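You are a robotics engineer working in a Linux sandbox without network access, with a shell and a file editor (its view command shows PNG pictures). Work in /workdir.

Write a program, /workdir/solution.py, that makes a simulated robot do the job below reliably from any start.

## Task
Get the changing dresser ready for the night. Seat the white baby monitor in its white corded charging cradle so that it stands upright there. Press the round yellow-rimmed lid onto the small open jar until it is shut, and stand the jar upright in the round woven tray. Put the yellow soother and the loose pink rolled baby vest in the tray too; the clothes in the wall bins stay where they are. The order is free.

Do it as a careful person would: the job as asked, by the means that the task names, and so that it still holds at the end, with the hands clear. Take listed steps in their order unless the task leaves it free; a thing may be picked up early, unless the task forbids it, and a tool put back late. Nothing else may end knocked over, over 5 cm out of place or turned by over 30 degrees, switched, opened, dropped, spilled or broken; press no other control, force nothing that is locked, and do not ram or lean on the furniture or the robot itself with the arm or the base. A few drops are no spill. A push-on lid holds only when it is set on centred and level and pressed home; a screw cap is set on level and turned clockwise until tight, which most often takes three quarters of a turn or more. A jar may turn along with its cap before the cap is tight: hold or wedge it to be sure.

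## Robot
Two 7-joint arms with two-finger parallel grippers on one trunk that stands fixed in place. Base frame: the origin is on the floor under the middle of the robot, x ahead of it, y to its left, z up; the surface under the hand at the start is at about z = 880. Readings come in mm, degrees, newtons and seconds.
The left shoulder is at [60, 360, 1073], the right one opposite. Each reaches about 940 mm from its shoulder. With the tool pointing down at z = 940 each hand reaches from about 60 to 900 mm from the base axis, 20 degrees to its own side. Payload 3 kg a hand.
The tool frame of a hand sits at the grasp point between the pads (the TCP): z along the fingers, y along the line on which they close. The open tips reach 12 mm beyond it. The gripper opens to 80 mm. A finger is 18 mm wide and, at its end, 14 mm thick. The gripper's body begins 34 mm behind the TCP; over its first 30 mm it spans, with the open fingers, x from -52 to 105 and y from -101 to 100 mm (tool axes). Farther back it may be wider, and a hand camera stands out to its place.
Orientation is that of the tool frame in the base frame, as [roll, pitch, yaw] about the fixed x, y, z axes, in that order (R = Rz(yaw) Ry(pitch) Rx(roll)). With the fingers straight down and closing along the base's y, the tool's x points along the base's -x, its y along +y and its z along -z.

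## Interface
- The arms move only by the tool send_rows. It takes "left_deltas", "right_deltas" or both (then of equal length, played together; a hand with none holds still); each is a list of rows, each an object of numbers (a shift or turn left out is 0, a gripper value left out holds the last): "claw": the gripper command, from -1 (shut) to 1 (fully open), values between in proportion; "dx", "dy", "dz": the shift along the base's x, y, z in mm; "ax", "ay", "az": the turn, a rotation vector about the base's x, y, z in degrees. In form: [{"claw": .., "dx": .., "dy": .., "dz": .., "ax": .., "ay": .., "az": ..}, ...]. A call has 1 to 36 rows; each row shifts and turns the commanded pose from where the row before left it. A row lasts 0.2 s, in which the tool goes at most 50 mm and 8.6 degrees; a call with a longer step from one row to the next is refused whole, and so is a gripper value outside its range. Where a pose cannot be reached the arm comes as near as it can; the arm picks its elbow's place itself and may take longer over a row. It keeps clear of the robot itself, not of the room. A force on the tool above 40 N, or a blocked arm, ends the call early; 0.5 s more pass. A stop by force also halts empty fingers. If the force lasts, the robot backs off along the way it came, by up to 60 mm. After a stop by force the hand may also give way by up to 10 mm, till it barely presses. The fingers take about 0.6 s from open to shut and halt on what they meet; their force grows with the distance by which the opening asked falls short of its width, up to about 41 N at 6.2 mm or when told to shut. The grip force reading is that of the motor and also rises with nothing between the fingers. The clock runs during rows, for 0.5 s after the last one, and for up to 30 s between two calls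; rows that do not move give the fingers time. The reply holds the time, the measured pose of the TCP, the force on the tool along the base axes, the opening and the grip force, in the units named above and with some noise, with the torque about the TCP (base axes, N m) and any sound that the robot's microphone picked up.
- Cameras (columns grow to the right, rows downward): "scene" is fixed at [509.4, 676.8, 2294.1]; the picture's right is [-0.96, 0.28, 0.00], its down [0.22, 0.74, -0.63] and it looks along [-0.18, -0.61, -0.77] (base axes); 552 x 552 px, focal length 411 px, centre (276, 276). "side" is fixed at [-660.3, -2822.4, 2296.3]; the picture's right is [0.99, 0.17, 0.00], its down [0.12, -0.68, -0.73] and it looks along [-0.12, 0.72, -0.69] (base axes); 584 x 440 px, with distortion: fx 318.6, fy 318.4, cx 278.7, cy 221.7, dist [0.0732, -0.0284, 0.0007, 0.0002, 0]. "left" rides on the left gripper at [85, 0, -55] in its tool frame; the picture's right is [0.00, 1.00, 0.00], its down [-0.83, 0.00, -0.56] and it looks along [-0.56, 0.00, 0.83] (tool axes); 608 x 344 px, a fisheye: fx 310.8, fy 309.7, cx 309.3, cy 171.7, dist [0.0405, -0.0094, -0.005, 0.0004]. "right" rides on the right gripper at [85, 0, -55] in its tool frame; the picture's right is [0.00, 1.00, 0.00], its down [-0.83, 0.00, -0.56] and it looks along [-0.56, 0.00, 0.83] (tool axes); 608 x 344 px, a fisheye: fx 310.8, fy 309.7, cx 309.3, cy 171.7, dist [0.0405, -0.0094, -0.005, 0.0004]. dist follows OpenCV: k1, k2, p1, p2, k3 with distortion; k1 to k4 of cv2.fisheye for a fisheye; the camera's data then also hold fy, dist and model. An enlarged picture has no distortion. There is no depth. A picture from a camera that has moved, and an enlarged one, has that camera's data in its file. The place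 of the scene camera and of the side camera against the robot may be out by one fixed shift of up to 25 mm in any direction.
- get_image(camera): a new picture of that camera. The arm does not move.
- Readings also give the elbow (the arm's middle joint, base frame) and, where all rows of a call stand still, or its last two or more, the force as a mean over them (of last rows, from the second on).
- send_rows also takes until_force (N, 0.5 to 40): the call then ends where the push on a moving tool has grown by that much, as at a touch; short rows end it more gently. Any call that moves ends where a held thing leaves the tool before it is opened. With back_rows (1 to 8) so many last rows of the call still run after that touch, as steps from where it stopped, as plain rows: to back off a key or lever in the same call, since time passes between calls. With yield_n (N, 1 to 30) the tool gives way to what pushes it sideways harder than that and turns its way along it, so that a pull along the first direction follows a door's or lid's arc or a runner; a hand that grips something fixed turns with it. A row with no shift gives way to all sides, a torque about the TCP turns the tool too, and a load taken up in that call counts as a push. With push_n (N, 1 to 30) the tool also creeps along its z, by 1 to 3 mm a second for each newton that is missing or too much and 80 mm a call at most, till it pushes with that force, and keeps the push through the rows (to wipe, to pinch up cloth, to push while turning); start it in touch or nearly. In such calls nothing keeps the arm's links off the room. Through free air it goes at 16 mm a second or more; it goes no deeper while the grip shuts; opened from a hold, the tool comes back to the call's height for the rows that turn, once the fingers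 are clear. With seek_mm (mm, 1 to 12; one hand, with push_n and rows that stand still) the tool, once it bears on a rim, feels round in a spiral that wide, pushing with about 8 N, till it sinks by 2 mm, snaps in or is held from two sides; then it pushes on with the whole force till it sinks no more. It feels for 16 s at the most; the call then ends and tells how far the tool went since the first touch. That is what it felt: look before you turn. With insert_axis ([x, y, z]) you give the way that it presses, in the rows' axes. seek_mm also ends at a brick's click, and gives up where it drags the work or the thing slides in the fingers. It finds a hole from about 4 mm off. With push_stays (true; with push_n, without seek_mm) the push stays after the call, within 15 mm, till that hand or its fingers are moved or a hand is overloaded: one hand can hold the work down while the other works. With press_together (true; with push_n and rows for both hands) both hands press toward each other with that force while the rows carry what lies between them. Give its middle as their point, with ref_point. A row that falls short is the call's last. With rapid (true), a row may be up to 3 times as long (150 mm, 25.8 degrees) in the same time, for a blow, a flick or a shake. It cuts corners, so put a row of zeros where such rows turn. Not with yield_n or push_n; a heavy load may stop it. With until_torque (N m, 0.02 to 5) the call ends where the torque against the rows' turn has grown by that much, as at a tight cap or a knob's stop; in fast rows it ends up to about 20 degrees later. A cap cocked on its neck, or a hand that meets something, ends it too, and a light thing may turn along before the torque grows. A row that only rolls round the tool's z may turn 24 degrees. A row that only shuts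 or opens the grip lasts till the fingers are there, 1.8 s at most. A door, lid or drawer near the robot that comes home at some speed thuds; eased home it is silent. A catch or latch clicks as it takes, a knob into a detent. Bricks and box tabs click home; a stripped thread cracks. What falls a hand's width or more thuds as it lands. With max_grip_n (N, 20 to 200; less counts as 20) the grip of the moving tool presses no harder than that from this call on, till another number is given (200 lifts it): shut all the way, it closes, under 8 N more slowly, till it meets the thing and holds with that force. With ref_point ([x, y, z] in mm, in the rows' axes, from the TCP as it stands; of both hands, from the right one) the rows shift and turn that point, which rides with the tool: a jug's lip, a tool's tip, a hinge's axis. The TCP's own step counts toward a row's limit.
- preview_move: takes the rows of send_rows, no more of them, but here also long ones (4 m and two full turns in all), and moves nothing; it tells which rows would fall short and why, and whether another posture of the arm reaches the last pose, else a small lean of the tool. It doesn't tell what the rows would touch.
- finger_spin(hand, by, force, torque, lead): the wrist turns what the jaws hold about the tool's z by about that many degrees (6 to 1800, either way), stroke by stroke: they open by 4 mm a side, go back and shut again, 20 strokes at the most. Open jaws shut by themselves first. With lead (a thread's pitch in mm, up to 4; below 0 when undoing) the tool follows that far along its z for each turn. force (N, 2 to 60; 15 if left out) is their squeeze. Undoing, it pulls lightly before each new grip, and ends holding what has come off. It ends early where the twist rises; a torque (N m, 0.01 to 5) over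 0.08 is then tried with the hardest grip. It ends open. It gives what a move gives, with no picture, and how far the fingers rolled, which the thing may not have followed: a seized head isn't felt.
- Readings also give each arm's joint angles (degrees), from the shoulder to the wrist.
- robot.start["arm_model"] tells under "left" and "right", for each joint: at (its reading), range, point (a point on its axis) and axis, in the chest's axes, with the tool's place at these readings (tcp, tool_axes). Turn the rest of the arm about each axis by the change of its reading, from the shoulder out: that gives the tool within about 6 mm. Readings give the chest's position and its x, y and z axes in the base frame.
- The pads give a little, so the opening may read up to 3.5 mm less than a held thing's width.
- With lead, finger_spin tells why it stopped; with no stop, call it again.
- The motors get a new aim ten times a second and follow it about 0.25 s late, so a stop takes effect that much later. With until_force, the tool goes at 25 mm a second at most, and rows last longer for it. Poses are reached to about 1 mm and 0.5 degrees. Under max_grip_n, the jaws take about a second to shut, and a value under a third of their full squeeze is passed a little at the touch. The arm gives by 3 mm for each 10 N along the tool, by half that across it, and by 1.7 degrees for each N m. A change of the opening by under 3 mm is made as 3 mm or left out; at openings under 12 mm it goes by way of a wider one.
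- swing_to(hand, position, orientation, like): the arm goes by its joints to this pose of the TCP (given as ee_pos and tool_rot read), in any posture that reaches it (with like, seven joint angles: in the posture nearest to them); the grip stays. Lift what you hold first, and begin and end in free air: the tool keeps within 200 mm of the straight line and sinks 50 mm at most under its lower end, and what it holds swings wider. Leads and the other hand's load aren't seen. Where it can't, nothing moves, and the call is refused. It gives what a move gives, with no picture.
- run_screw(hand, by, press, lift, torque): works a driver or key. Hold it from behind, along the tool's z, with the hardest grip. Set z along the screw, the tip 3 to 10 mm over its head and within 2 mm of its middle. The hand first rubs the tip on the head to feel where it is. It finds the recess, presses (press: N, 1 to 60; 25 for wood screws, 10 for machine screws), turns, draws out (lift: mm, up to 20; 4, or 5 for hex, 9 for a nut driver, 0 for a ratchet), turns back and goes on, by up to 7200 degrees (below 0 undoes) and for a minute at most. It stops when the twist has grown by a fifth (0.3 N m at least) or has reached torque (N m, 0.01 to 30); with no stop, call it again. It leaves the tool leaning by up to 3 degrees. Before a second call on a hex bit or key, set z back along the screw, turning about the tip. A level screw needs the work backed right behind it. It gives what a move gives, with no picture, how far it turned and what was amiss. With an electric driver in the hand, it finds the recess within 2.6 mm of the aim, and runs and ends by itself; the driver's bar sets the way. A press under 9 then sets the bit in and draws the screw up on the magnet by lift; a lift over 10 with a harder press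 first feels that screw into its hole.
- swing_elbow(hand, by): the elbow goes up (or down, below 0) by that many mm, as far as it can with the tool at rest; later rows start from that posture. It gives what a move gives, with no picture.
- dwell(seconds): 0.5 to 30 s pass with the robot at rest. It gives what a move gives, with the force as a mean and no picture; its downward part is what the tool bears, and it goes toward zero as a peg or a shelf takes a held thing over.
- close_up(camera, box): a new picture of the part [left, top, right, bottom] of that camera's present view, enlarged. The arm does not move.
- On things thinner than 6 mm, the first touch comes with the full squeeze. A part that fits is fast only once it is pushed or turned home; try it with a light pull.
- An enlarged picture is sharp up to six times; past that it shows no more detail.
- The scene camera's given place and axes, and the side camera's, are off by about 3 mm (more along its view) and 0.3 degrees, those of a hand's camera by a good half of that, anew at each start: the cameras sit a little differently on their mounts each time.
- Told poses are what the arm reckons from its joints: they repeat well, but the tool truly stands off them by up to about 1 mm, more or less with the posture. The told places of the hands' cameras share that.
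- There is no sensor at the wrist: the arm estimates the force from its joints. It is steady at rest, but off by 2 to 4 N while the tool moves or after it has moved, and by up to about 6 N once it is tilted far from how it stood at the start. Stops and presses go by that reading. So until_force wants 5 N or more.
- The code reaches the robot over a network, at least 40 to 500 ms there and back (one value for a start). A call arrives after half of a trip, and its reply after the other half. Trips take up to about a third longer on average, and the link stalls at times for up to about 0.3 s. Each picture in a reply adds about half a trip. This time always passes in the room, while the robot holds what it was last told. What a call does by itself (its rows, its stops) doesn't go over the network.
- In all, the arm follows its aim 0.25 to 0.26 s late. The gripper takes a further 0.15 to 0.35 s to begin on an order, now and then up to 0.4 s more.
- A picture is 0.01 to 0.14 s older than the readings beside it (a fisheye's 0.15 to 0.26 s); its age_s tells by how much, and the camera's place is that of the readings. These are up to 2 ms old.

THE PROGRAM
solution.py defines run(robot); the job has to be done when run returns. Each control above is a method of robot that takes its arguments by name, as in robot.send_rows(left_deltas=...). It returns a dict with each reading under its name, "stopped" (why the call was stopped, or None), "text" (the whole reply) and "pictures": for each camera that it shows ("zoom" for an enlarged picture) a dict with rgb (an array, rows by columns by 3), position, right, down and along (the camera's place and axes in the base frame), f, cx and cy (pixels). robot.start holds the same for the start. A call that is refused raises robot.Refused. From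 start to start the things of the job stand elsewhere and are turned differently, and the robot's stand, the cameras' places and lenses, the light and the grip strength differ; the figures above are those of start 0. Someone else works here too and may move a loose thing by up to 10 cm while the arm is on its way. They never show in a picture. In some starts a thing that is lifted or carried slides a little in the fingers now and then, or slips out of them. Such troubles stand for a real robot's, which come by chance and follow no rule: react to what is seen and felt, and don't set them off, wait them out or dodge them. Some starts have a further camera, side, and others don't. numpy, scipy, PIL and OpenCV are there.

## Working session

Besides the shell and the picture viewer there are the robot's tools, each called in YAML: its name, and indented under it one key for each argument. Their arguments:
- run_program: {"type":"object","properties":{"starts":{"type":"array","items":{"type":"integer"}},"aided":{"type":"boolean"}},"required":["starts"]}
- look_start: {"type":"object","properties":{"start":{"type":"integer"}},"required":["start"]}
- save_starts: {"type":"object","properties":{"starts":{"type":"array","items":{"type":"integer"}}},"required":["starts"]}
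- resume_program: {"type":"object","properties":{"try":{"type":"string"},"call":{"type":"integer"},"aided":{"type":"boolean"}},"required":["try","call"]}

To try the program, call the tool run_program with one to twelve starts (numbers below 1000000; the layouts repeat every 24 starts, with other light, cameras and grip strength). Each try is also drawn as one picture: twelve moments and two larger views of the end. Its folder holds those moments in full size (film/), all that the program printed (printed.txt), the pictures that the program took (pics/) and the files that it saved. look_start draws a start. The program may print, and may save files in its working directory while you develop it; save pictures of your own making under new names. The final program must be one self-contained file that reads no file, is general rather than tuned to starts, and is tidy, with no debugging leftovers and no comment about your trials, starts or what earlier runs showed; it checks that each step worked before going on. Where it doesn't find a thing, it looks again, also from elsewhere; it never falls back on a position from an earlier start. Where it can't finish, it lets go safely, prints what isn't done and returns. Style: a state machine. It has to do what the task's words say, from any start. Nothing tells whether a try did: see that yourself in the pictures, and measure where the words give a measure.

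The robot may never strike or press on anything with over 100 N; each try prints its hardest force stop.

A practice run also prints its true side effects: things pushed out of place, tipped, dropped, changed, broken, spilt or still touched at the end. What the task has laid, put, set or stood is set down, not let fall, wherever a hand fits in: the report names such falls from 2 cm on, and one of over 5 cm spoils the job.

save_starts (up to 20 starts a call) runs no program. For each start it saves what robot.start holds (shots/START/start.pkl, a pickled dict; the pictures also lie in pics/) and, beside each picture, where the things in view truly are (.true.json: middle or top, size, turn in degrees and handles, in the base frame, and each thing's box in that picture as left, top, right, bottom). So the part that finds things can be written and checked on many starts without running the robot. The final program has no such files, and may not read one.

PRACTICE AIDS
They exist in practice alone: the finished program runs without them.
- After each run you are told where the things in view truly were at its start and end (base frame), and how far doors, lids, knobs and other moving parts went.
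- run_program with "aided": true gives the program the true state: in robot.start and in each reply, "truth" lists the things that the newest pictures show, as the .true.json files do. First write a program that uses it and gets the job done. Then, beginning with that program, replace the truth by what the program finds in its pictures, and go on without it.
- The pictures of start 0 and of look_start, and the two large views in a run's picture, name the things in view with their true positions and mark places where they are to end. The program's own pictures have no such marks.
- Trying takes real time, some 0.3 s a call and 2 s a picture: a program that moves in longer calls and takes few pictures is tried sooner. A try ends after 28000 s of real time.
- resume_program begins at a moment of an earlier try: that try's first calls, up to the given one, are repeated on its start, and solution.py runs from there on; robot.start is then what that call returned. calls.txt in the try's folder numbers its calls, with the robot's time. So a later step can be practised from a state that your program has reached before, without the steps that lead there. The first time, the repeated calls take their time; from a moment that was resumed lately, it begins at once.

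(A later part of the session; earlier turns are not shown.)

```bash
cd /workdir && cat src/d_body.py src/e_scene.py
```

```text
# ------------------------------------------------------------------------------ the robot's body

def finger_boxes(opening):
    """Both fingers as boxes in the tool frame: the pads first, then what carries them."""
    boxes = [((-9, 0, -8), (9, 16, 12)), ((-11, 10, -34), (11, 27, -8))]
    return [(np.multiply(low, side) + shift, np.multiply(high, side) + shift)
            for low, high in boxes
            for side, shift in (((1, 1, 1), (0, opening / 2, 0)), ((1, -1, 1), (0, -opening / 2, 0)))]


MOST_TWIST = 75.0       # of the upper arm; past it the shoulder tends to wind up
HAND_BOXES = [((-20, -102, -65), (20, 102, -34)), ((-32, -102, -100), (32, 102, -65)),
              ((-52, -20, -82), (-30, 20, -43)), ((25, -13, -95), (80, 13, -68))]
CAMERA_CORNERS = [(x, y, z) for x, z in ((107, -72), (97, -52), (77, -62), (87, -83)) for y in (-13, 13)]
# Balls (x, y, z, radius) that cover the hand and the last link, in the tool frame.
HAND_BALLS = np.vstack(
    [np.c_[points, np.zeros(len(points))]
     for points in [shell(low, high, 26) for low, high in HAND_BOXES] + [np.array(CAMERA_CORNERS)]]
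    + [[(0, 0, z, 47) for z in (-130, -170, -210, -245)], [(0, 55, -142, 36)]])


# The right arm while it is parked, as the left one has to keep clear of it: its column and its hand.
PARKING = np.array([250.0, 470.0, 1230.0, 0.0, 0.0])
PARKED_ARM = [cylinder(110, 700, 1190, 15, 60, -360), Solid((-150, -575, 1215), (300, -365, 1600), 15)]


def pads(opening):
    """The dark finger pads as a thing to fit, in the tool frame."""
    points = np.vstack([block((-9.5, 1, -4.2), (8.7, 9.4, 10)),
                        lathe([(10, 0.7)], -0.4, 2.9, 12)[:, (0, 2, 1)]]) + (0, opening / 2, 0)
    return Kind([Part(points * (1, side, 1), "dark") for side in (1, -1)], [], [Rest(0, 0, 30)], rough=0.5)


def hand_balls(opening):
    points = np.vstack([shell(low, high, 20) for low, high in finger_boxes(opening)])
    return np.vstack([np.c_[points, np.zeros(len(points))], HAND_BALLS])


class Arm:
    """Kinematics of one arm, for many postures at once."""

    def __init__(self, model, chest):
        self.rest = np.array(model["at"], float)
        self.low, self.high = np.array(model["range"], float).T
        self.points = apply(chest, model["point"])
        self.axes = np.array(model["axis"]) @ chest[:3, :3].T
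        self.crosses = np.cross(np.eye(3), self.axes[:, None])
        self.tool = frame(model["tcp"])
        self.tool[:3, :3] = np.array(model["tool_axes"]).T
        self.tool = chest @ self.tool

    def forward(self, joints):
        """The joints' places and axes and the tool's pose."""
        pose, points, axes = np.tile(np.eye(4), (len(joints), 1, 1)), [], []
        for angle, point, axis, cross in zip(np.radians(joints - self.rest).T, self.points, self.axes, self.crosses):
            points.append(apply(pose, point))
            axes.append(pose[:, :3, :3] @ axis)
            step = np.tile(np.eye(4), (len(joints), 1, 1))
            step[:, :3, :3] += np.sin(angle)[:, None, None] * cross + (1 - np.cos(angle))[:, None, None] * cross @ cross
            step[:, :3, 3] = point - step[:, :3, :3] @ point
            pose = pose @ step
        return np.stack(points, axis=1), np.stack(axes, axis=1), pose @ self.tool

    def follow(self, joints, start, ends, steps=8):
        """Joints after going straight from a stance to each of many, and whether each gets there."""
        joints = np.broadcast_to(joints, (len(ends), 7)).astype(float)
        for share in np.r_[np.repeat(np.linspace(0, 1, steps + 1)[1:], 2), 1, 1, 1]:
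            goal = tool_pose(start + share * (ends - start))
            points, axes, tool = self.forward(joints)
            turn = Rotation.from_matrix(goal[:, :3, :3] @ tool[:, :3, :3].transpose(0, 2, 1)).as_rotvec()
            error = np.hstack([(goal - tool)[:, :3, 3] / 300, turn])
            jacobian = np.concatenate([np.cross(axes, tool[:, None, :3, 3] - points) / 300, axes], axis=2)
            for _ in range(2):
                normal = jacobian.transpose(0, 2, 1) @ jacobian + 0.004 * np.eye(6)
                change = np.clip(np.degrees(jacobian @ np.linalg.solve(normal, error[..., None]))[..., 0], -25, 25)
                jacobian[(joints + change < self.low + 3) | (joints + change > self.high - 3)] = 0
            joints = np.clip(joints + change, self.low + 3, self.high - 3)
        return joints, np.linalg.norm(error, axis=1) < 0.006

    def balls(self, joints):
        """Balls that cover the forearm and the wrist."""
        points = self.forward(joints)[0]
        shares = np.linspace(0, 1, 6)[:, None]
        return points[:, None, 3] + shares * (points[:, None, 4] - points[:, None, 3]), np.full(6, 68.0)

    def strain(self, joints):
        """Grows as joints come near their ends, the wrist comes straight or the upper arm twists."""
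        room = np.minimum(joints - self.low, self.high - joints)
        return ((ramp(room, 22, 0) ** 2).sum(axis=1) + 2 * ramp(joints[:, 5], 22, -5)
                + ramp(np.abs(joints[:, 2]), 35, MOST_TWIST))


# -------------------------------------------------------------------------- what stands where

SURE = 0.5      # least score of a sighting that counts
FALLEN = 0.8    # a search trusts the sighting of a fallen thing by this much less


def distance_to(solid, points):
    """Signed distance from points, given in the solid's frame."""
    low, high = np.array(solid.low, float), np.array(solid.high, float)
    offset, half = points - (low + high) / 2, (high - low) / 2
    gaps = np.abs(offset) - half
    if solid.rounded:
        radial = np.hypot(offset[..., 0], offset[..., 1]) - half[0]
        gaps = np.stack([np.maximum(radial, -radial - solid.wall) if solid.wall else radial, gaps[..., 2]], axis=-1)
    return np.linalg.norm(np.maximum(gaps, 0), axis=-1) + np.minimum(gaps.max(axis=-1), 0)


def spare_from(solid, points, radii):
    return (distance_to(solid, points) - radii).min(axis=-1) - solid.pad


def confirms(sighting):
    """Where a thing is expected, a good outline makes up for colours lost to shade or glare."""
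    return max(sighting.score, 0.75 * sighting.edge * min(sighting.fill / 0.55, 1)) > SURE


class Scene:
    """The poses of the things, kept up to date from the pictures."""

    def __init__(self):
        self.names = ["cradle", "tray", "monitor", "jar", "lid", "soother", "vest"]
        self.poses = {}
        self.doubt = {}
        self.lost = set(self.names)     # to be searched for
        self.unseen = set()             # expected at their poses, but not yet seen there

    @property
    def room(self):
        return self.poses.get("cradle")

    def middle(self, name):
        return apply(self.poses[name], KINDS[name].middle)

    def local(self, name, point):
        return apply(inverse(self.poses[name]), point)

    def on_top(self, point, margin=0.0):
        if self.room is None:
            return 150 < point[0] < 1100 and -900 < point[1] < 600
        local = self.local("cradle", point)[:2]
        return bool(np.all(local > TOP_LOW + margin) and np.all(local < TOP_HIGH - margin))

    def floor_at(self, name, point):
        """The height of what would carry a thing at this place."""
        def near(other, radius):
            return other in self.poses and other != name and np.hypot(*self.local(other, point)[:2]) < radius

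        if name == "lid" and near("jar", 32):
            return self.poses["jar"][2, 3] + LID_ON_RIM
        if name != "cradle" and near("tray", TRAY_INNER):
            return TABLE + TRAY_FLOOR
        return TABLE + SEAT[2] * (name != "tray" and near("cradle", 50))

    def clearance(self, points, radii=0.0, without=()):
        """Room to spare, over the last axis of points, from the furniture and the things."""
        placed = [(self.poses[name], KINDS[name].solids) for name in self.poses if name not in without]
        if self.room is not None:
            placed.append((self.room, FURNITURE))
        spare = np.full(points.shape[:-2], 100.0)
        for pose, solids in placed:
            local = apply(inverse(pose), points)
            low, high = local.reshape(-1, 3).min(axis=0), local.reshape(-1, 3).max(axis=0)
            for solid in solids:
                if np.all(low < np.add(solid.high, 130)) and np.all(high > np.subtract(solid.low, 130)):
                    spare = np.minimum(spare, spare_from(solid, local, radii))
        return spare

    def observe(self, picture, covered, held=None):
        """Follow the things that should be in this picture and search it for those that are lost."""
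        names = [name for name in self.names if name != held]
        for name in names:
            if name not in self.lost:
                self.track(picture, name, self.blind(picture, covered, name, held))
        for _ in range(2):
            found = [self.search(picture, name, self.blind(picture, covered, name, held))
                     for name in names if name in self.lost]
            if not any(found):
                break

    def blind(self, picture, covered, name, held):
        """What hides a thing in this picture, and which backdrops are as pale as the pale things."""
        covered, murky = covered.copy(), np.zeros_like(covered)
        if self.room is not None:
            murky = 1 - self.top_mask(picture)
        far = np.linalg.norm(self.middle(name) - picture.position) if name not in self.lost else np.inf
        for other in set(self.poses) - self.lost - {name, held, "tray"}:
            kind = KINDS[other]
            mask = picture.mask_of([apply(self.poses[other], part.points) for part in kind.parts], grow=2)
            if np.linalg.norm(self.middle(other) - picture.position) < far:
                covered |= mask
            elif kind.parts[0].colour == "pale":
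                murky |= mask
        if not {name, "tray"} & self.lost and name not in ("tray", held):
            pieces = apply(self.poses["tray"], TRAY_WALL)
            covered |= picture.mask_of(pieces[np.linalg.norm(pieces.mean(axis=1) - picture.position, axis=1) < far])
        return Blind(covered, murky | covered)

    def top_mask(self, picture):
        """The pixels that show the dresser's top, or something in front of it."""
        (x0, y0), (x1, y1) = TOP_LOW + 4, TOP_HIGH - 4
        corners = apply(self.room, [(x0, y0, 0), (x1, y0, 0), (x1, y1, 0), (x0, y1, 0)])
        rim = np.vstack([np.linspace(a, b, 60) for a, b in zip(corners, np.roll(corners, -1, axis=0))])
        mask = np.zeros(picture.rgb.shape[:2], np.uint8)
        return cv2.fillPoly(mask, [np.clip(picture.project(rim), -5000, 5000).round().astype(np.int32)], 1)

    def track(self, picture, name, blind):
        kind, pose = KINDS[name], self.poses[name]
        expected = judge(picture, kind, pose, blind)
        if expected.seen < 0.2 or not picture.shows_well(kind, pose):
            return
        sighting = fit(picture, kind, pose, blind)
        if confirms(sighting) and sighting.seen > 0.2:
            self.note(picture, name, sighting)
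        elif name != "cradle" and (expected.seen > 0.6 or expected.fill < 0.3):
            self.lost.add(name)

    def track_held(self, picture, covered, name, tool, pose):
        """The pose in the tool frame of a thing that may have slid between the fingers."""
        kind, (x, y, z) = KINDS[name], tool[:3, :3].T
        freedoms = np.array([[*6 * x, 0, 0, 0], [*3 * y, 0, 0, 0], [*6 * z, 0, 0, 0], [0, 0, 0, *5 * y]])
        self.poses[name] = tool @ pose
        blind = self.blind(picture, covered, name, None)
        sighting = fit(picture, kind, tool @ pose, blind, freedoms)
        if sighting.seen < 0.15:
            return pose
        if not confirms(sighting):
            guesses = [judge(picture, kind, shifted(tool @ pose, across * x + along * z), blind)
                       for across in range(-36, 37, 9) for along in range(-9, 37, 9)]
            sighting = max((fit(picture, kind, guess.pose, blind, freedoms)
                            for guess in sorted(guesses, key=lambda s: s.score * s.seen)[-4:]), key=lambda s: s.score)
            if sighting.score < SURE + 0.1 or sighting.seen < 0.25:
                return pose
        return inverse(tool) @ sighting.pose

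    def search(self, picture, name, blind):
        """Try the thing on every patch of its colours, in every way that it can lie."""
        kind, guesses = KINDS[name], []
        floors = {TABLE, TABLE + TRAY_FLOOR, TABLE + SEAT[2]}
        if "jar" in self.poses:
            floors.add(self.floor_at(name, self.middle("jar")))
        for part in {part.colour: part for part in kind.parts[::-1] if part.colour in SEED_COLOURS}.values():
            centre = part.points.mean(axis=0)
            for pixel in blobs(picture, part, (blind.murky if part.colour == "pale" else blind.covered) == 0):
                tries = []
                for rest, floor in itertools.product(kind.rests, floors):
                    for yaw in range(0, 360, rest.step):
                        pose = kind.resting(rest, 0, 0, yaw, floor)
                        point = picture.on_level(pixel, apply(pose, centre)[2])
                        if point is not None:
                            pose = shifted(pose, point - apply(pose, centre))
                            middle = apply(pose, kind.middle)
                            if self.on_top(middle, -10) and self.floor_at(name, middle) == floor:
                                tries.append(judge(picture, kind, pose, blind))
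                guesses += sorted(tries, key=lambda s: s.score * s.seen, reverse=True)[:3]
        poses = [guess.pose for guess in sorted(guesses, key=lambda s: s.score * s.seen, reverse=True)[:8]]
        if name in self.poses:
            poses.append(self.poses[name])
        sightings = [fit(picture, kind, pose, blind) for pose in poses]
        sightings = [s if s.pose[2, 2] > 0.99 else s._replace(score=FALLEN * s.score) for s in sightings]
        sightings = [s for s in sightings if s.score > SURE and s.seen > 0.5 and picture.shows_well(kind, s.pose)]
        if sightings:
            self.note(picture, name, max(sightings, key=lambda s: s.score * np.sqrt(s.seen)))
        return bool(sightings)

    def note(self, picture, name, sighting):
        """Take a sighting over, unless an earlier one from a better place says about the same."""
        middle = apply(sighting.pose, KINDS[name].middle)
        doubt = 0.008 * np.sum((middle - picture.position) ** 2) / (picture.position[2] - TABLE) / sighting.seen ** 1.5
        moved = name in self.lost or np.linalg.norm(middle - self.middle(name)) > 3 + 1.5 * doubt
        if moved or doubt < 1.4 * self.doubt[name]:
            self.poses[name], self.doubt[name] = sighting.pose, doubt
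        self.lost.discard(name)
        self.unseen.discard(name)

    def put(self, name, pose, down):
        """Expect a thing that is let go at this pose to settle on what is under it."""
        kind, axis = KINDS[name], pose[:3, :3] @ down
        middle = apply(pose, kind.middle)
        pose = turned(pose, np.degrees(np.cross(axis, -UP)), middle)
        self.poses[name] = shifted(pose, (self.floor_at(name, middle) - kind.lowest(pose)) * UP)
        self.doubt[name] = 5.0
        self.lost.discard(name)
        self.unseen.add(name)

    def join(self):
        """From now on the jar and its lid are one thing."""
        self.names = [name for name in self.names if name not in ("jar", "lid")] + ["shut jar"]
        self.poses["shut jar"], self.doubt["shut jar"] = self.poses.pop("jar"), 5.0
        self.poses.pop("lid")
        self.lost -= {"jar", "lid"}
        self.unseen = self.unseen - {"jar", "lid"} | {"shut jar"}
```

```bash
cd /workdir && cat src/f_hand.py src/g_plan.py
```

```text
# ---------------------------------------------------------------------------------- the hands

OPEN = 80.0
# What a hand holds: its pose in the tool frame, its axis that is to point down, and its width.
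Load = namedtuple("Load", "name pose down width")


class Setback(Exception):
    """A step didn't go as it should."""


class Hand:
    """One arm with its gripper and camera."""

    def __init__(self, robot, side):
        self.robot, self.side, self.reading = robot, side, robot.start
        chest = frame(robot.start["chest position"])
        chest[:3, :3] = np.array(robot.start["chest axes"]).T
        self.arm = Arm(robot.start["arm_model"][side], chest)
        self.outward = 1 if side == "left" else -1
        self.yaw = 0.0
        self.wood = WOOD
        self.camera_error = None
        self.load = None
        self.parked = False
        self.snapped = False
        self.failures = []

    def read(self, name):
        return np.array(self.reading[f"{self.side}_{name}"], float)

    @property
    def pose(self):
        return frame(self.read("ee_pos"), *self.read("tool_rot")[::-1])

    @property
    def stance(self):
        return stance_of(self.pose, self.yaw)

    @property
    def joints(self):
        return self.read("joint angles")

    @property
    def opening(self):
        return float(self.read("gripper_width"))

    @property
    def underside(self):
        """The height of the load's lowest point."""
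        return KINDS[self.load.name].lowest(self.pose @ self.load.pose)

    def send(self, rows, **options):
        self.reading = self.robot.send_rows(**{f"{self.side}_deltas": rows}, **options)
        self.snapped |= "snap" in self.reading["text"]
        return self.reading["stopped"]

    def rows(self, stances, step, turn):
        """The rows that lead through the stances, with a halt at each, and the yaw after each row."""
        pose, rows = self.pose, []
        for leg in sampled([self.stance] + list(stances), step, turn):
            for stance in np.vstack([leg, leg[-1]]):
                goal = tool_pose(stance)
                spin = Rotation.from_matrix(goal[:3, :3] @ pose[:3, :3].T).as_rotvec(degrees=True)
                change = np.r_[goal[:3, 3] - pose[:3, 3], spin].round(3).tolist()
                rows.append((dict(zip(("dx", "dy", "dz", "ax", "ay", "az"), change)), stance[3]))
                pose = goal
        return rows + rows[-1:]

    def can_follow(self, stances):
        rows = [row for row, _ in self.rows(stances, 150, 30)]
        return "fall short" not in self.robot.preview_move(**{f"{self.side}_deltas": rows[:36]})["text"]

    def move(self, *stances, step=45.0, touch=None, opening=None):
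        """Go straight through the stances.  True if all the way, False after a touch of `touch` N."""
        self.parked = False
        rows = self.rows(stances, step, 7.5 if self.load is None else 6.0)
        if opening is not None:
            rows[0][0]["claw"] = 2 * opening / OPEN - 1
        for first in range(0, len(rows), 36):
            batch, yaws = zip(*rows[first:first + 36])
            stopped = self.send(list(batch), **({"until_force": touch} if touch else {}))
            self.yaw = min(yaws, key=lambda yaw: abs(wrapped(yaw - heading(self.pose))))
            if self.load and not self.holds():
                raise Setback(f"the {self.load.name} slipped from the fingers")
            if stopped and touch:
                return False
            if stopped:
                raise Setback(stopped)
        return True

    def settle(self, stance, within):
        """Make up for what the last move left over."""
        for _ in range(3):
            if np.linalg.norm((self.stance - stance)[:3]) < within:
                return
            self.move(stance)
        if np.linalg.norm((self.stance - stance)[:3]) > 4:
            raise Setback("the hand doesn't get where it should")

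    def ease(self):
        """Bring the elbow back up, in free air, so that the shoulder doesn't wind up from move to move."""
        try:
            if abs(self.joints[2]) > 90:
                self.reading = self.robot.swing_to(hand=self.side, position=self.read("ee_pos").tolist(),
                                                   orientation=self.read("tool_rot").tolist(),
                                                   like=self.arm.rest.tolist())
            if 20 < abs(self.joints[2]) <= 90:
                self.reading = self.robot.swing_elbow(hand=self.side, by=200)
        except self.robot.Refused:
            pass

    def holds(self):
        return self.opening > 0.5 * self.load.width and self.read("finger_force") > 4

    def shut(self, force):
        self.send([{"claw": -1}], max_grip_n=force)
        for _ in range(5):
            before = self.opening
            self.send([{"claw": -1}] * 2)
            if abs(self.opening - before) < 0.5:
                break

    def open(self, opening):
        self.load = None
        for _ in range(3):
            self.send([{"claw": 2 * opening / OPEN - 1}] * 2)
            if abs(self.opening - opening) < 3.5:
                break

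    def picture(self, data=None):
        """A picture from where the camera truly sits, and the mask of the fingers in it."""
        data = data or self.robot.get_image(camera=self.side)["pictures"][self.side]
        picture = Picture(data, self.wood)
        if self.camera_error is None and self.opening > OPEN - 2:
            self.calibrate(picture)
        if self.camera_error is not None:
            picture.position = picture.position - self.pose[:3, :3] @ self.camera_error
        fingers = [apply(self.pose, block(np.minimum(a, b), np.maximum(a, b))) for a, b in finger_boxes(self.opening)]
        return picture, picture.mask_of(fingers, grow=2)

    def calibrate(self, picture):
        """The finger pads seem shifted by as much as the camera sits off its told place."""
        clear = np.zeros(picture.rgb.shape[:2], np.uint8)
        sighting = fit(picture, pads(self.opening), self.pose, Blind(clear, clear), 10 * np.eye(3, 6))
        if sighting.score > 0.55:
            self.camera_error = (inverse(self.pose) @ sighting.pose)[:3, 3]


# --------------------------------------------------------------------------------- planning

HOVER = 70.0        # from here the open hand goes in to grip
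LIFT = 25.0         # a thing is lifted by this much, and lowered from as high
ALIKE = (20, 20, 20, 40, 12)    # stances that differ by less would fail in the same way
# Where a thing is to go: spots under it, their costs, its yaws there (None for any), what carries it.
Goal = namedtuple("Goal", "spots costs headings support", defaults=(None, None))
Option = namedtuple("Option", "cost stance joints")
Move = namedtuple("Move", "cost name hand grip pick place goal")


def opening_for(width):
    return min(OPEN, width + 34)


def balls_for(opening, load=None):
    balls = hand_balls(opening)
    if load is None:
        return balls
    points = apply(load.pose, KINDS[load.name].skin)
    return np.vstack([balls, np.c_[points, np.zeros(len(points))]])


def load_of(name, pose, stance, width):
    """What a hand at this stance holds once it has gripped the thing at this pose."""
    down = -UP if KINDS[name].upright else -pose[2, :3]
    return Load(name, inverse(tool_pose(stance)) @ pose, down, width)


class Planner:
    """Finds grips, places and ways that the arms reach and that keep clear of everything."""

    def __init__(self, scene, hands):
        self.scene, self.hands = scene, hands

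    def spare(self, hand, points, radii, without):
        """Room to spare around balls of this arm, from the room, the things and the other arm."""
        other_arm = [spare_from(solid, points * (1, hand.outward, 1), radii) for solid in PARKED_ARM]
        return np.min([self.scene.clearance(points, radii, without), *other_arm], axis=0)

    def hand_spare(self, hand, stances, balls, without, floor):
        """Room to spare around the hand at each stance; the fingertips may come close to the floor."""
        points = apply(tool_pose(stances), balls[:, :3])
        body = (points[..., 2] - balls[:, 3])[..., (balls[:, 2] < -30) & (balls[:, 3] + np.abs(balls[:, 0]) > 15)]
        spare = np.minimum(self.spare(hand, points, balls[:, 3], without), 2 * (body.min(axis=-1) - floor - 5))
        return np.where(points[..., 2].min(axis=-1) > floor - 1, spare, -1.0)

    def arm_spare(self, hand, joints, without):
        return self.spare(hand, *hand.arm.balls(joints), without)

    def best(self, hand, start, stances, costs, balls, without, floor, bound=np.inf):
        """The cheapest of the stances that can be gone into, from above and along the fingers, or None."""
        away = stances[:, :3] - hand.arm.points[0]
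        twist = wrapped(stances[:, 3] - np.degrees(np.arctan2(away[:, 1], away[:, 0])))
        costs = (costs + 0.8 * (twist / 180) ** 2 + 0.3 * np.abs(stances[:, 3] - start.stance[3]) / 180
                 + 0.3 * np.abs(stances[:, 4]) / 45 + np.linalg.norm(away, axis=1) / 1000
                 + ramp(hand.outward * stances[:, 1], 0, -300))
        wrists = backed(stances, 207)[:, :3] - hand.arm.points[0]
        order = [i for i in np.argsort(costs) if np.linalg.norm(wrists[i]) < 800 and abs(stances[i, 4]) < 60]
        best = None
        for first in range(0, len(order), 40):
            batch = np.array([i for i in order[first:first + 40] if costs[i] < bound])
            if not len(batch):
                break
            ends = stances[batch]
            column = np.stack([ends, raised(ends, LIFT), backed(ends, HOVER / 2), backed(ends, HOVER)], axis=1)
            spare = self.hand_spare(hand, column, balls, without, floor).min(axis=1)
            batch, ends, spare = batch[spare > 0], ends[spare > 0], spare[spare > 0]
            if not len(batch):
                continue
            above, reached = hand.arm.follow(start.joints, start.stance, backed(ends, HOVER))
            joints, arrived = hand.arm.follow(above, backed(ends, HOVER), ends, steps=2)
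            spare = np.min([spare, self.arm_spare(hand, above, without), self.arm_spare(hand, joints, without)], axis=0)
            total = costs[batch] + hand.arm.strain(joints) + 3 * ramp(spare, 22, 0) ** 2
            total[~(reached & arrived & (spare > 0))] = np.inf
            if total.min() < bound:
                bound = total.min()
                best = Option(bound, ends[total.argmin()], joints[total.argmin()])
        return best

    def beside(self, name):
        """The things that a grip on this one needn't keep clear of: itself and what carries it."""
        floor = KINDS[name].lowest(self.scene.poses[name])
        return (name, "jar") if name == "lid" and floor > TABLE + 40 else (name,)

    def picks(self, name):
        """The best stance for each hand, grip and tilt."""
        pose, found = self.scene.poses[name], []
        floor = KINDS[name].lowest(pose)
        for hand, grip in itertools.product(self.hands, KINDS[name].grips):
            balls = balls_for(opening_for(grip.width))
            for tilt in grip.tilts:
                tools = pose @ tool_pose([(*grip.point, yaw, tilt) for yaw in grip.yaws])
                level = [tool for tool in tools if abs(tool[2, 1]) < 0.05]
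                stances = np.array([stance_of(tool, near) for tool in level for near in (-180, 180)]).reshape(-1, 5)
                stances = stances[np.abs(stances[:, 3]) < 235]
                repeats = sum((np.abs(stances - failed) < ALIKE).all(axis=1) for failed in hand.failures)
                pick = self.best(hand, hand, stances, grip.cost + 2.5 * repeats, balls, self.beside(name), floor)
                if pick:
                    found.append((hand, grip, pick))
        return sorted(found, key=lambda entry: entry[2].cost)

    def stances_at(self, load, spots, yaws):
        """Stances, by spot and yaw of the hand, that bring the load to rest on these spots."""
        kind, down = KINDS[load.name], load.pose[:3, :3] @ load.down
        tools = tool_pose([(0, 0, 0, yaw, np.degrees(np.arctan2(down[0], down[2]))) for yaw in yaws])
        stances = np.array([stance_of(tool, yaw) for tool, yaw in zip(tools, yaws)])
        stances[:, :2] = -apply(tools @ load.pose, kind.middle)[:, :2]
        stances[:, 2] = -kind.lowest(tools[0] @ load.pose)
        return stances + (np.asarray(spots) @ np.eye(3, 5))[:, None]

    def place(self, hand, start, load, goal, bound=np.inf):
        if goal.headings is None:
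            yaws = start.stance[3] + np.arange(-360, 361, 20)
            turn_costs = np.zeros(len(yaws))
        else:
            own = heading(tool_pose(self.stances_at(load, [(0, 0, 0)], [0])[0, 0]) @ load.pose)
            yaws = np.add.outer(wrapped(np.array(list(goal.headings)) - own), (-360, 0, 360)).ravel()
            turn_costs = np.repeat(list(goal.headings.values()), 3)
        keep = np.abs(yaws) < 235
        stances = self.stances_at(load, goal.spots, yaws[keep]).reshape(-1, 5)
        costs = np.add.outer(goal.costs, turn_costs[keep]).ravel()
        balls = balls_for(opening_for(load.width), load)
        return self.best(hand, start, stances, costs, balls, (load.name, goal.support), goal.spots[0][2], bound)

    def move(self, name, goal, picks=None):
        """The cheapest way to bring a thing to its goal in one grip, or None."""
        best = None
        for hand, grip, pick in self.picks(name) if picks is None else picks:
            load = load_of(name, self.scene.poses[name], pick.stance, grip.width)
            place = self.place(hand, pick, load, goal, best.cost - pick.cost if best else np.inf)
            if place:
                best = Move(pick.cost + place.cost, name, hand, grip, pick.stance, place.stance, goal)
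        return best

    def can_put_down(self, hand):
        """Whether the load, lowered as it is, would stand on the open top."""
        load = hand.load
        kind, pose = KINDS[load.name], hand.pose @ load.pose
        lowered, middle = raised(hand.stance, TABLE - kind.lowest(pose)), apply(pose, kind.middle)
        balls = balls_for(opening_for(load.width), load)
        return (angle_between(pose[:3, :3] @ load.down, -UP) < 10 and self.scene.on_top(middle, 50)
                and self.scene.floor_at(load.name, middle) == TABLE
                and self.hand_spare(hand, lowered[None], balls, (load.name,), TABLE)[0] > 0)

    def after(self, move):
        """A planner for the scene as it will be after a move."""
        scene = copy.copy(self.scene)
        pose = tool_pose(move.place) @ inverse(tool_pose(move.pick)) @ scene.poses[move.name]
        scene.poses = {**scene.poses, move.name: pose}
        return Planner(scene, self.hands)

    def route(self, hand, end):
        """Stances that lead to `end` clear of everything: low with a load, high with an empty hand."""
        start, load, room = hand.stance, hand.load, self.scene.room
        if room is None:
            return [end]
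        without = (load.name,) if load else ()
        balls = balls_for(hand.opening if load else OPEN, load)
        hang = start[2] - apply(hand.pose, balls[:, :3])[:, 2].min()
        far = np.linalg.norm((end - start)[:2]) > 60 or abs(end[3] - start[3]) > 30
        heights = (0, 55, 80, 110, 150, 190, 230) if load else (0, 60, 120, 190, 240, 300)[3 * far:]
        across = np.r_[np.cross(UP, (end - start)[:3] + 1e-3), 0, 0]
        across /= np.linalg.norm(across)

        def drawn_out(stance):
            depth = max(self.scene.local("cradle", stance[:3])[0] + 270, 0)
            return stance - depth * np.r_[room[:3, 0], 0, 0]

        ways = []
        for height in heights:
            a, b = (raised(stance, max(TABLE + height + hang - stance[2], 0)) for stance in (start, end))
            ways += [[a, b], [b], [a], [a, drawn_out(a), drawn_out(b), b], [drawn_out(start), drawn_out(b), b],
                     [a, np.r_[a[:3], b[3:]], b], [a, np.r_[b[:3], a[3:]], b]]
            ways += [[a, (a + b) / 2 + aside * across, b] for aside in (-160, -80, 80, 160)]
        rated = {}
        for way in ways:
            way = [start] + [b for a, b in zip([start] + way, way) if np.abs(b - a).max() > 1 < np.abs(b - end).max()]
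            stances = np.vstack([start] + sampled(way + [end], 15, 5))
            height = stances[:, 2].mean() - hang - TABLE
            if load is None or all(self.scene.on_top(stance[:3], 10) for stance in way[1:]):
                cost = 15 * len(stances) + 25 * len(way) + (6 * height if load else 0)
                rated[np.round(way).tobytes()] = cost, way + [end], stances
        need = min(12, *self.hand_spare(hand, np.array([start, end]), balls, without, TABLE - 3)) - 1
        usable = []
        for cost, way, stances in sorted(rated.values(), key=lambda entry: entry[0]):
            if usable and cost > min(entry[0] for entry in usable):
                break
            lack = need - self.hand_spare(hand, stances, balls, without, TABLE - 3).min()
            if lack < max(need, 0) + 3:
                usable.append((cost + 150 * max(lack, 0) + self.arm_penalty(hand, way, without), way[1:]))
        for cost, way in sorted(usable, key=lambda entry: entry[0])[:5]:
            if np.isfinite(cost) and hand.can_follow(way):
                return way
        raise Setback("there is no clear way")

    def arm_penalty(self, hand, way, without):
        """Infinite if the arm would touch something on this way, high if it would come off badly."""
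        joints, penalty = hand.joints, 0.0
        least = min(self.arm_spare(hand, joints[None], without)[0], 0) - 4
        for start, leg in zip(way, sampled(way, 30, 10)):
            postures, reached = hand.arm.follow(joints, start, leg)
            if self.arm_spare(hand, postures, without).min() < least:
                return np.inf
            joints, penalty = postures[-1], penalty + 2000 * (not reached.all())
        return penalty + 600 * (abs(joints[2]) > max(MOST_TWIST, abs(hand.joints[2]) + 20))
```

```bash
cd /workdir && cat src/h_job.py; cat tools/dev.py; cat tools/build.sh; cat tools/tr.sh
```

```text
# ---------------------------------------------------------------------------- the state machine

class State(Enum):
    SURVEY = auto()
    CHOOSE = auto()
    APPROACH = auto()
    GRASP = auto()
    CARRY = auto()
    SET_DOWN = auto()
    PRESS = auto()
    RELEASE = auto()
    RECOVER = auto()
    FINISH = auto()
    DONE = auto()


# Where the hands look from, as (hand, stance in the cradle's frame); the first two see it all as a rule.
VIEWS = [(0, (-370, -30, 340, 0, -8)), (1, (-370, -430, 340, 0, -8)),
         (1, (-240, -380, 290, 0, -12)), (1, (-290, -560, 280, -40, -10)), (1, (-290, -260, 280, 60, -10)),
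         (0, (-330, -20, 300, 0, 12)), (0, (-240, -90, 290, 0, -12)), (0, (-290, 40, 280, -70, -10)),
         (0, (-400, -160, 240, 20, 0))]
MOST_TRIES = 7
MOST_SLIDE = 14.0       # a thing that has slid farther in the fingers is put down and gripped anew
TO_DO = {"monitor": "the monitor isn't seated in its cradle", "lid": "the lid isn't on the jar",
         "vest": "the vest isn't in the tray", "soother": "the soother isn't in the tray",
         "shut jar": "the shut jar isn't standing in the tray"}


class Job:
    """Each state is a method that does its step, checks it and names the next state."""

    def __init__(self, robot):
        self.robot = robot
        self.hands = [Hand(robot, side) for side in HANDS]
        self.scene = Scene()
        self.planner = Planner(self.scene, self.hands)
        self.hand = self.hands[0]
        self.move = None
        self.place = None
        self.tries = Counter()

    def run(self):
        for hand in self.hands:
            self.look(hand, self.robot.start["pictures"].get(hand.side))
        state = State.SURVEY
        while state is not State.DONE:
            try:
                state = getattr(self, state.name.lower())()
            except (Setback, self.robot.Refused) as setback:
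                print(f"{state.name}: {setback}")
                self.tries["setbacks"] += 1
                state = State.RECOVER if self.tries["setbacks"] < 5 * MOST_TRIES else State.FINISH

    # What all states share

    def look(self, hand, data=None):
        """Take a picture and bring the scene, and the pose of what the hand holds, up to date."""
        picture, covered = hand.picture(data)
        name = hand.load.name if hand.load else None
        if name:
            squeezing = hand.pose @ np.diag([1, min((hand.opening + 2.5) / hand.load.width, 1), 1, 1])
            pose = self.scene.track_held(picture, covered, name, squeezing, hand.load.pose)
            hand.load, self.scene.poses[name] = hand.load._replace(pose=pose), hand.pose @ pose
            covered |= picture.mask_of([apply(hand.pose @ pose, part.points) for part in KINDS[name].parts], grow=4)
        self.scene.observe(picture, covered, name)
        hand.wood = picture.wood

    def sees(self, hand, name):
        self.scene.unseen.add(name)
        self.look(hand)
        return name not in self.scene.unseen

    def give_up_grip(self, reason):
        self.hand.failures.append(self.move.pick)
        raise Setback(reason)

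    def travel(self, hand, stance, opening=None):
        hand.move(*self.planner.route(hand, stance), step=30 if hand.load else 45, opening=opening)
        hand.settle(stance, 3)

    def park(self, hand):
        if not hand.parked:
            self.travel(hand, PARKING * (1, hand.outward, 1, 1, 1), OPEN)
            hand.parked = True

    def use(self, hand):
        for other in self.hands:
            if other is not hand:
                self.park(other)
        self.hand = hand

    def view(self, index, local):
        hand, stance = self.hands[index], np.array(local, float)
        if self.scene.room is None:
            stance[:3] = min(stance[0] + 720, 400), stance[1] + 200, stance[2] + TABLE
        else:
            stance[:3] = apply(self.scene.room, stance[:3])
            stance[3] += heading(self.scene.room)
        self.use(hand)
        self.travel(hand, stance, OPEN)
        self.look(hand)
        if local[0] < -350:
            hand.ease()

    def let_go(self, hand):
        """Lower what the hand may still hold till it touches, open, and draw back."""
        load = hand.load
        if load:
            self.scene.lost.add(load.name)
        if load and hand.holds():
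            hand.move(raised(hand.stance, TABLE - LIFT - hand.underside), step=2.5, touch=7)
        hand.open(max(hand.opening, opening_for(self.move.grip.width)) if self.move else OPEN)
        if hand.stance[2] < TABLE + 150:
            hand.move(backed(hand.stance, HOVER / 2), step=10)

    def is_done(self, name):
        scene = self.scene
        if name == "lid":
            return "shut jar" in scene.names
        base = "cradle" if name == "monitor" else "tray"
        if name not in scene.names or {name, base} & scene.lost:
            return False
        if KINDS[name].upright and scene.poses[name][2, 2] < 0.99:
            return False
        x, y, _ = scene.local(base, scene.middle(name))
        return abs(x - SEAT[0]) < 18 and abs(y) < 18 if name == "monitor" else np.hypot(x, y) < TRAY_INNER - 22

    def pending(self):
        """What is still to do, in order: the monitor first, unless it would then be in the way."""
        names = [name for name in TO_DO if not self.is_done(name)]
        loose = set(self.scene.names) - self.scene.lost - {"cradle", "tray", "monitor"}
        if self.scene.room is not None and any(np.hypot(*self.scene.local("cradle", self.scene.middle(name))[:2]) < 200
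                                               for name in loose):
            names.sort(key=lambda name: name == "monitor")
        return names

    def goal_of(self, name, scene, turns=(0,)):
        if name == "monitor":
            return Goal([apply(scene.room, SEAT)], [0], {heading(scene.room) + turn: 0 for turn in turns}, "cradle")
        if name == "lid":
            return Goal([scene.poses["jar"][:3, 3] + LID_HOME * UP], [0], None, "jar")
        spots = np.vstack([lathe([(radius, TRAY_FLOOR)], sides=sides) for radius, sides in ((0, 1), (40, 8), (75, 14))])
        return Goal(spots + scene.poses["tray"][:3, 3], np.zeros(len(spots)))

    def free_spots(self, name, most_turn=180):
        """Goals on the open top of the dresser, those that both hands reach well first."""
        spots = apply(self.scene.room, list(itertools.product(range(-350, -130, 50), range(-420, 41, 55), [0])))
        crowding = ramp(self.scene.clearance(spots[:, None] + 20 * UP, without=(name,)), 100, 40)
        costs = np.linalg.norm(spots[:, :2] - (500, 0), axis=1) / 250 + 2 * crowding
        turns = {heading(self.scene.room) + turn: abs(turn) / 60 for turn in range(-most_turn, most_turn + 1, 15)}
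        return [Goal([spots[i]], [0], turns if name == "monitor" else None) for i in np.argsort(costs)
                if self.scene.floor_at(name, spots[i]) == TABLE and crowding[i] < 1]

    def staged(self, mover, name):
        """A move that puts `mover` somewhere from where the job on `name` can be done."""
        picks = self.planner.picks(mover)
        moves = filter(None, (self.planner.move(mover, goal, picks) for goal in self.free_spots(mover, 90)))
        for move in sorted(itertools.islice(moves, 6), key=lambda move: move.cost):
            later = self.planner.after(move)
            if later.move(name, self.goal_of(name, later.scene)):
                return move
        return None

    # The states

    def survey(self):
        """Look over the dresser, from further places too while something is missing."""
        first = self.hands.index(self.hand)
        views = sorted(VIEWS[:2], key=lambda view: view[0] != first) + VIEWS[2:]
        for index, local in views:
            try:
                self.view(index, local)
            except Setback as setback:
                print(f"SURVEY: {setback}")
                continue
            if not self.scene.lost | self.scene.unseen:
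                break
        self.scene.lost |= self.scene.unseen
        return State.CHOOSE

    def choose(self):
        """Pick the next move: straight to a goal if there is one, else by way of a free spot."""
        if not self.pending():
            return State.FINISH
        needs = {"monitor": set(), "lid": {"jar"}}
        names = [name for name in self.pending() if name in self.scene.names and self.tries[name] < MOST_TRIES
                 and not (needs.get(name, {"tray"}) | {name, "cradle"}) & self.scene.lost]
        direct = (self.planner.move(name, self.goal_of(name, self.scene)) for name in names)
        staged = (self.staged(mover, name) for name in names for mover in (["jar", "lid"] if name == "lid" else [name]))
        turned_round = (self.planner.move(name, self.goal_of(name, self.scene, (180,)))
                        for name in names if name == "monitor")
        self.move = next(filter(None, itertools.chain(direct, staged, turned_round)), None)
        if self.move is None:
            self.tries["surveys"] += 1
            return State.SURVEY if self.tries["surveys"] < 3 else State.FINISH
        self.tries[self.move.name] += 1
        self.tries["put backs"] = 0
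        self.place = self.move.place
        return State.APPROACH

    def approach(self):
        """Go in to the thing in short steps, and follow it as each picture shows it."""
        name, hand, stance = self.move.name, self.move.hand, self.move.pick
        relative = inverse(self.scene.poses[name]) @ tool_pose(stance)
        self.use(hand)
        try:
            self.travel(hand, backed(stance, HOVER), opening_for(self.move.grip.width))
        except Setback as setback:
            self.give_up_grip(setback)
        for distance in (HOVER / 2, 0, None):
            if not self.sees(hand, name):
                self.scene.lost.add(name)
                self.give_up_grip(f"the {name} isn't where it was")
            before, stance = stance, stance_of(self.scene.poses[name] @ relative, stance[3])
            if np.abs(stance - before).max() > 12:
                raise Setback(f"the {name} has moved")
            if distance is not None and not hand.move(backed(stance, distance), step=5, touch=8):
                self.give_up_grip(f"the fingers met something on the way to the {name}")
        hand.settle(stance, 2)
        return State.GRASP

    def grasp(self):
        """Grip, lift a little, and see how the thing sits in the fingers."""
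        name, hand, width = self.move.name, self.hand, self.move.grip.width
        pose = self.scene.poses[name]
        hand.shut(KINDS[name].squeeze)
        if not width - 3 * KINDS[name].rough ** 2 < hand.opening < width + 5:
            self.give_up_grip(f"the fingers closed to {hand.opening:.0f} mm on the {name}")
        load = load_of(name, pose, hand.stance, width)
        centring = self.move.grip.point @ load.pose[1, :3] + load.pose[1, 3]
        hand.load = load._replace(pose=shifted(load.pose, (0, -centring, 0)))
        hand.move(raised(hand.stance, LIFT), step=10)
        self.look(hand)
        return State.CARRY

    def carry(self):
        """Bring the load over its place, with a look shortly before and one on arrival."""
        hand, goal = self.hand, self.move.goal
        for _ in range(8):
            slide = np.linalg.norm(inverse(hand.load.pose)[:3, 3] - self.move.grip.point)
            if slide > MOST_SLIDE and self.planner.can_put_down(hand):
                self.let_go(hand)
                return State.SURVEY
            if hand.underside < TABLE + 10:
                hand.move(raised(hand.stance, TABLE + LIFT - hand.underside), step=10)
            if goal.support or goal.spots[0][2] > TABLE:
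                turns = [0] if goal.headings is None else np.array(list(goal.headings)) - heading(self.scene.room)
                goal = self.goal_of(hand.load.name, self.scene, turns)
            aside = np.linalg.norm((goal.spots - self.place[:3])[:, :2], axis=1)
            place = self.planner.place(hand, hand, hand.load, goal._replace(costs=goal.costs + aside / 150))
            if place is None or goal.support in self.scene.lost:
                raise Setback(f"the {hand.load.name} can't be brought to its place")
            self.place, above = place.stance, raised(place.stance, HOVER - 10 if goal.support == "jar" else LIFT)
            if np.abs(above - hand.stance).max() < 6:
                return State.PRESS if goal.support == "jar" else State.SET_DOWN
            way = self.planner.route(hand, above)
            stances = np.vstack(sampled([hand.stance] + way, 10, 4))
            remaining = np.linalg.norm(stances[:, :2] - above[:2], axis=1)
            if remaining[0] > 130:
                halt = np.flatnonzero(remaining > 80)[-1]
                ends = np.cumsum([len(leg) for leg in sampled([hand.stance] + way, 10, 4)]) - 1
                way = [stances[end] for end in ends if end < halt] + [stances[halt]]
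            hand.move(*way, step=30)
            self.look(hand)
        raise Setback(f"the {hand.load.name} doesn't come to rest over its place")

    def set_down(self):
        """Lower the load till it touches, and make sure that it is its place that it touches."""
        hand, floor = self.hand, self.move.goal.spots[0][2]
        for force in (6, 9):
            if hand.move(raised(self.place, -LIFT), step=2.5, touch=force) or hand.underside < floor + 9:
                return State.RELEASE
        self.look(hand)
        if hand.underside < floor + 9 or floor == TABLE:
            return State.RELEASE
        hand.move(raised(hand.stance, LIFT), step=10)
        hanging = shifted(hand.pose @ hand.load.pose, (floor + LIFT - hand.underside) * UP)
        hand.load = hand.load._replace(pose=inverse(hand.pose) @ hanging)
        raise Setback(f"the {hand.load.name} met something above its place")

    def press(self):
        """Set the lid on, feel for the middle if it stands on the rim, and press till it snaps home."""
        hand, rim = self.hand, self.scene.poses["jar"][2, 3] + LID_ON_RIM
        hand.snapped = False
        self.tries["presses"] += 1
        if hand.move(raised(self.place, 16), step=10, touch=8):
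            hand.settle(raised(self.place, 16), 1)
        if not hand.move(raised(self.place, -6), step=1.5, touch=8):
            self.look(hand)
            if not hand.snapped and (hand.underside > rim or self.tries["presses"] % 2 == 0):
                hand.send([{"dz": 0}] * 5, push_n=30, seek_mm=5)
            for force in (18, 26, 34):
                if not hand.snapped and (hand.underside < rim or self.tries["presses"] > 1):
                    hand.move(raised(hand.stance, -20), step=1.5, touch=force)
        if hand.snapped:
            self.scene.join()
            return State.RELEASE
        hand.move(raised(hand.stance, LIFT), step=5)
        if self.tries["presses"] % 3 == 0:
            raise Setback("the lid doesn't go home")
        return State.CARRY

    def release(self):
        """Let go, draw back and see where the thing stands."""
        hand, load = self.hand, self.hand.load
        if load.name in self.scene.names:
            self.scene.put(load.name, hand.pose @ load.pose, load.down)
        hand.open(opening_for(load.width))
        hand.move(backed(hand.stance, HOVER), step=15)
        self.look(hand)
        if not self.pending():
            self.scene.unseen |= set(self.scene.names) - {"cradle"}
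        return State.SURVEY

    def recover(self):
        """Put down what is still held, or draw the open hand back and look."""
        hand = self.hand
        self.tries["put backs"] += 1
        if hand.load and hand.holds() and self.tries["put backs"] < 4:
            for goal in self.free_spots(hand.load.name)[self.tries["put backs"] - 1:]:
                if self.planner.place(hand, hand, hand.load, goal):
                    self.move = self.move._replace(goal=goal)
                    return State.CARRY
        self.let_go(hand)
        return State.SURVEY

    def finish(self):
        """Take the hands clear and tell what is left."""
        for hand in self.hands:
            try:
                if hand.load:
                    self.let_go(hand)
                self.park(hand)
            except (Setback, self.robot.Refused) as setback:
                print(f"FINISH: {setback}")
        for name in self.pending():
            print("Not done:", TO_DO[name])
        return State.DONE


def run(robot):
    Job(robot).run()


# ---- development logging
import pickle, time, traceback
np.set_printoptions(suppress=True, linewidth=200)
LOG = []
import builtins
_TR = open("trace.txt", "w", buffering=1)
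def trace(*a): builtins.print(*a, file=_TR)
def print(*a): trace("!!", *a); builtins.print(*a)
TRUTH = {}
NAMES = {"monitor": "baby monitor", "cradle": "monitor cradle", "jar": "clay mask jar", "shut jar": "clay mask jar", "lid": "lid",
         "soother": "soother", "vest": "rolled baby vest", "tray": "seagrass tray"}
def _f(a, d=1): return "[" + " ".join(f"{x:.{d}f}" for x in np.ravel(a)) + "]"
class Tap:
    def __init__(s, r):
        s._r = r; s.start = r.start; s.Refused = r.Refused; s.n = 0; s.truth = r.start.get("truth", []); s.pic = None
    def __getattr__(s, k):
        f = getattr(s._r, k)
        def call(**kw):
            s.n += 1
            try: r = f(**kw)
            except s.Refused as e:
                trace(f"  #{s.n} {k} REFUSED {e}"); raise
            if k == "get_image": s.truth = r.get("truth", []); s.pic = r["pictures"]
            elif k == "preview_move":
                if "fall short" in r["text"]: trace(f"  #{s.n} preview:", r["text"][:300])
            elif "t" in r:
                h = kw.get("hand") or ("left" if "left_deltas" in kw else "right")
                st = stance_of(frame(r[h + "_ee_pos"], *r[h + "_tool_rot"][::-1]))
                heard = [l for l in r["text"].splitlines() if "heard" in l or "first touch" in l]
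                trace(f"  #{s.n} t{r['t']:.0f} {k[:9]} {h[0]} n{len(kw.get(h + '_deltas', []))} uf{kw.get('until_force', '-')} {_f(st)} w{r[h + '_gripper_width']} g{r[h + '_finger_force']} F{_f(r[h + '_force'], 0)} J{_f(r[h + '_joint angles'], 0)}",
                      (r["stopped"] or "")[:140].replace("the force on the tool changed by as much as was asked", "TOUCH").split(";")[0], *heard)
            return r
        return call
_fit = fit
FITS = []
def fit(picture, kind, pose, blind, *a, **k):
    s = _fit(picture, kind, pose, blind, *a, **k); FITS.append((kind, s)); return s
class Dev(Job):
    def look(self, hand, data=None):
        before = copy.deepcopy(self.scene); load = hand.load; wood = hand.wood; FITS.clear()
        super().look(hand, data)
        sc = self.scene; out = ""
        T = {t["name"]: t for t in self.robot.truth if t.get("centre", [0, 0, 2000])[2] < 1130}
        for n in sc.names:
            fs = [s for k, s in FITS if k is KINDS[n]]
            held = hand.load is not None and hand.load.name == n
            if not fs and not (n in sc.lost): continue
            out += f" | {'*' * held}{n[:6]}"
            if fs: s = max(fs, key=lambda s: s.score); out += f" s{s.score:.2f}v{s.seen:.1f}"
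            if n in sc.lost and not held: out += " LOST"; continue
            if n not in before.poses or np.linalg.norm(sc.middle(n) - before.middle(n)) > 8 and not held: out += f" @{_f(sc.middle(n), 0)}y{heading(sc.poses[n]):.0f}"
            if sc.poses[n][2, 2] < 0.995: out += f" tilt{angle_between(sc.poses[n][:3, 2], UP):.0f}"
            if NAMES[n] in T:
                t = T[NAMES[n]]; c = apply(sc.poses[n], (KINDS[n].points.min(0) + KINDS[n].points.max(0)) / 2)
                out += f" e{_f((c - t['centre'])[:3 if held else 2])}" + (f"T{t['tilt']}" if t.get("tilt", 0) else "")
            if held: out += f" in{_f(hand.load.pose[:3, 3])}"
        trace(f"  #{self.robot.n} look {hand.side[0]}{out}")
        LOG.append(dict(n=self.robot.n, side=hand.side, scene=before, after=copy.deepcopy(sc), load=load, load_after=hand.load, wood=wood, reading={k: v for k, v in hand.reading.items() if k.startswith(hand.side)},
                        error=hand.camera_error, truth=self.robot.truth, data={k: v for k, v in (data or self.robot.pic[hand.side]).items() if k != "rgb"}))
def _wrap(name):
    def state(self):
        trace(name.upper()); t = time.process_time(); r = getattr(Job, name)(self); m = self.move
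        if name == "choose" and r is State.APPROACH:
            trace(f"  MOVE {m.name} {m.hand.side} cost {m.cost:.1f} w{m.grip.width} {_f(m.pick, 0)} -> {_f(m.place, 0)} {'STAGE' * int(m.goal.spots[0][2] == TABLE)} cpu{time.process_time() - t:.1f}")
        return r
    setattr(Dev, name, state)
for _s in State:
    if _s is not State.DONE: _wrap(_s.name.lower())
def _plain(x):
    if isinstance(x, Scene): return dict(x.__dict__)
    if isinstance(x, tuple): return tuple(x)
    return x
def run(robot):
    job = Dev(Tap(robot))
    try: job.run()
    except Exception: print(traceback.format_exc())
    trace("camera errors", [None if h.camera_error is None else _f(h.camera_error) for h in job.hands]); print("tries", {k: v for k, v in job.tries.items() if v > 1}, "pics", len(LOG), "cpu", round(time.process_time()))
    pickle.dump([{k: _plain(v) for k, v in e.items()} for e in LOG], open("log.pkl", "wb"))
#!/bin/bash
cd /workdir; cat src/[a-y]_*.py > core.py
if [ "$1" = final ]; then cp core.py solution.py; elif [ -n "$1" ]; then cat core.py "$@" > solution.py; fi
#!/bin/bash
# tr.sh RUN.START PATTERN NLINES [KEEP-regex of things] [nth]
d=$(printf "/workdir/runs/%03d_start%s" ${1%.*} ${1#*.})
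n=$(grep -n -- "$2" $d/trace.txt | sed -n "${5:-1}p" | cut -d: -f1)
tail -n +$((n-${B:-0})) $d/trace.txt | head -$3 | python3 -c "
import sys,re
keep=re.compile(r'${4:-.}')
for l in sys.stdin:
    l=l.rstrip()
    if ' look ' in l:
        p=l.split(' | '); l=' | '.join(p[:1]+[x for x in p[1:] if keep.search(x[:8])])
    l=re.sub(r'send_rows |uf- |\.\d(?= |\])(?=.*w\d)|stopped in |\((left|right) hand\)','',l)
    if '${J:-}'=='': l=re.sub(r' J\[[^]]*\]','',l)
    print(l[:230].strip())"
```

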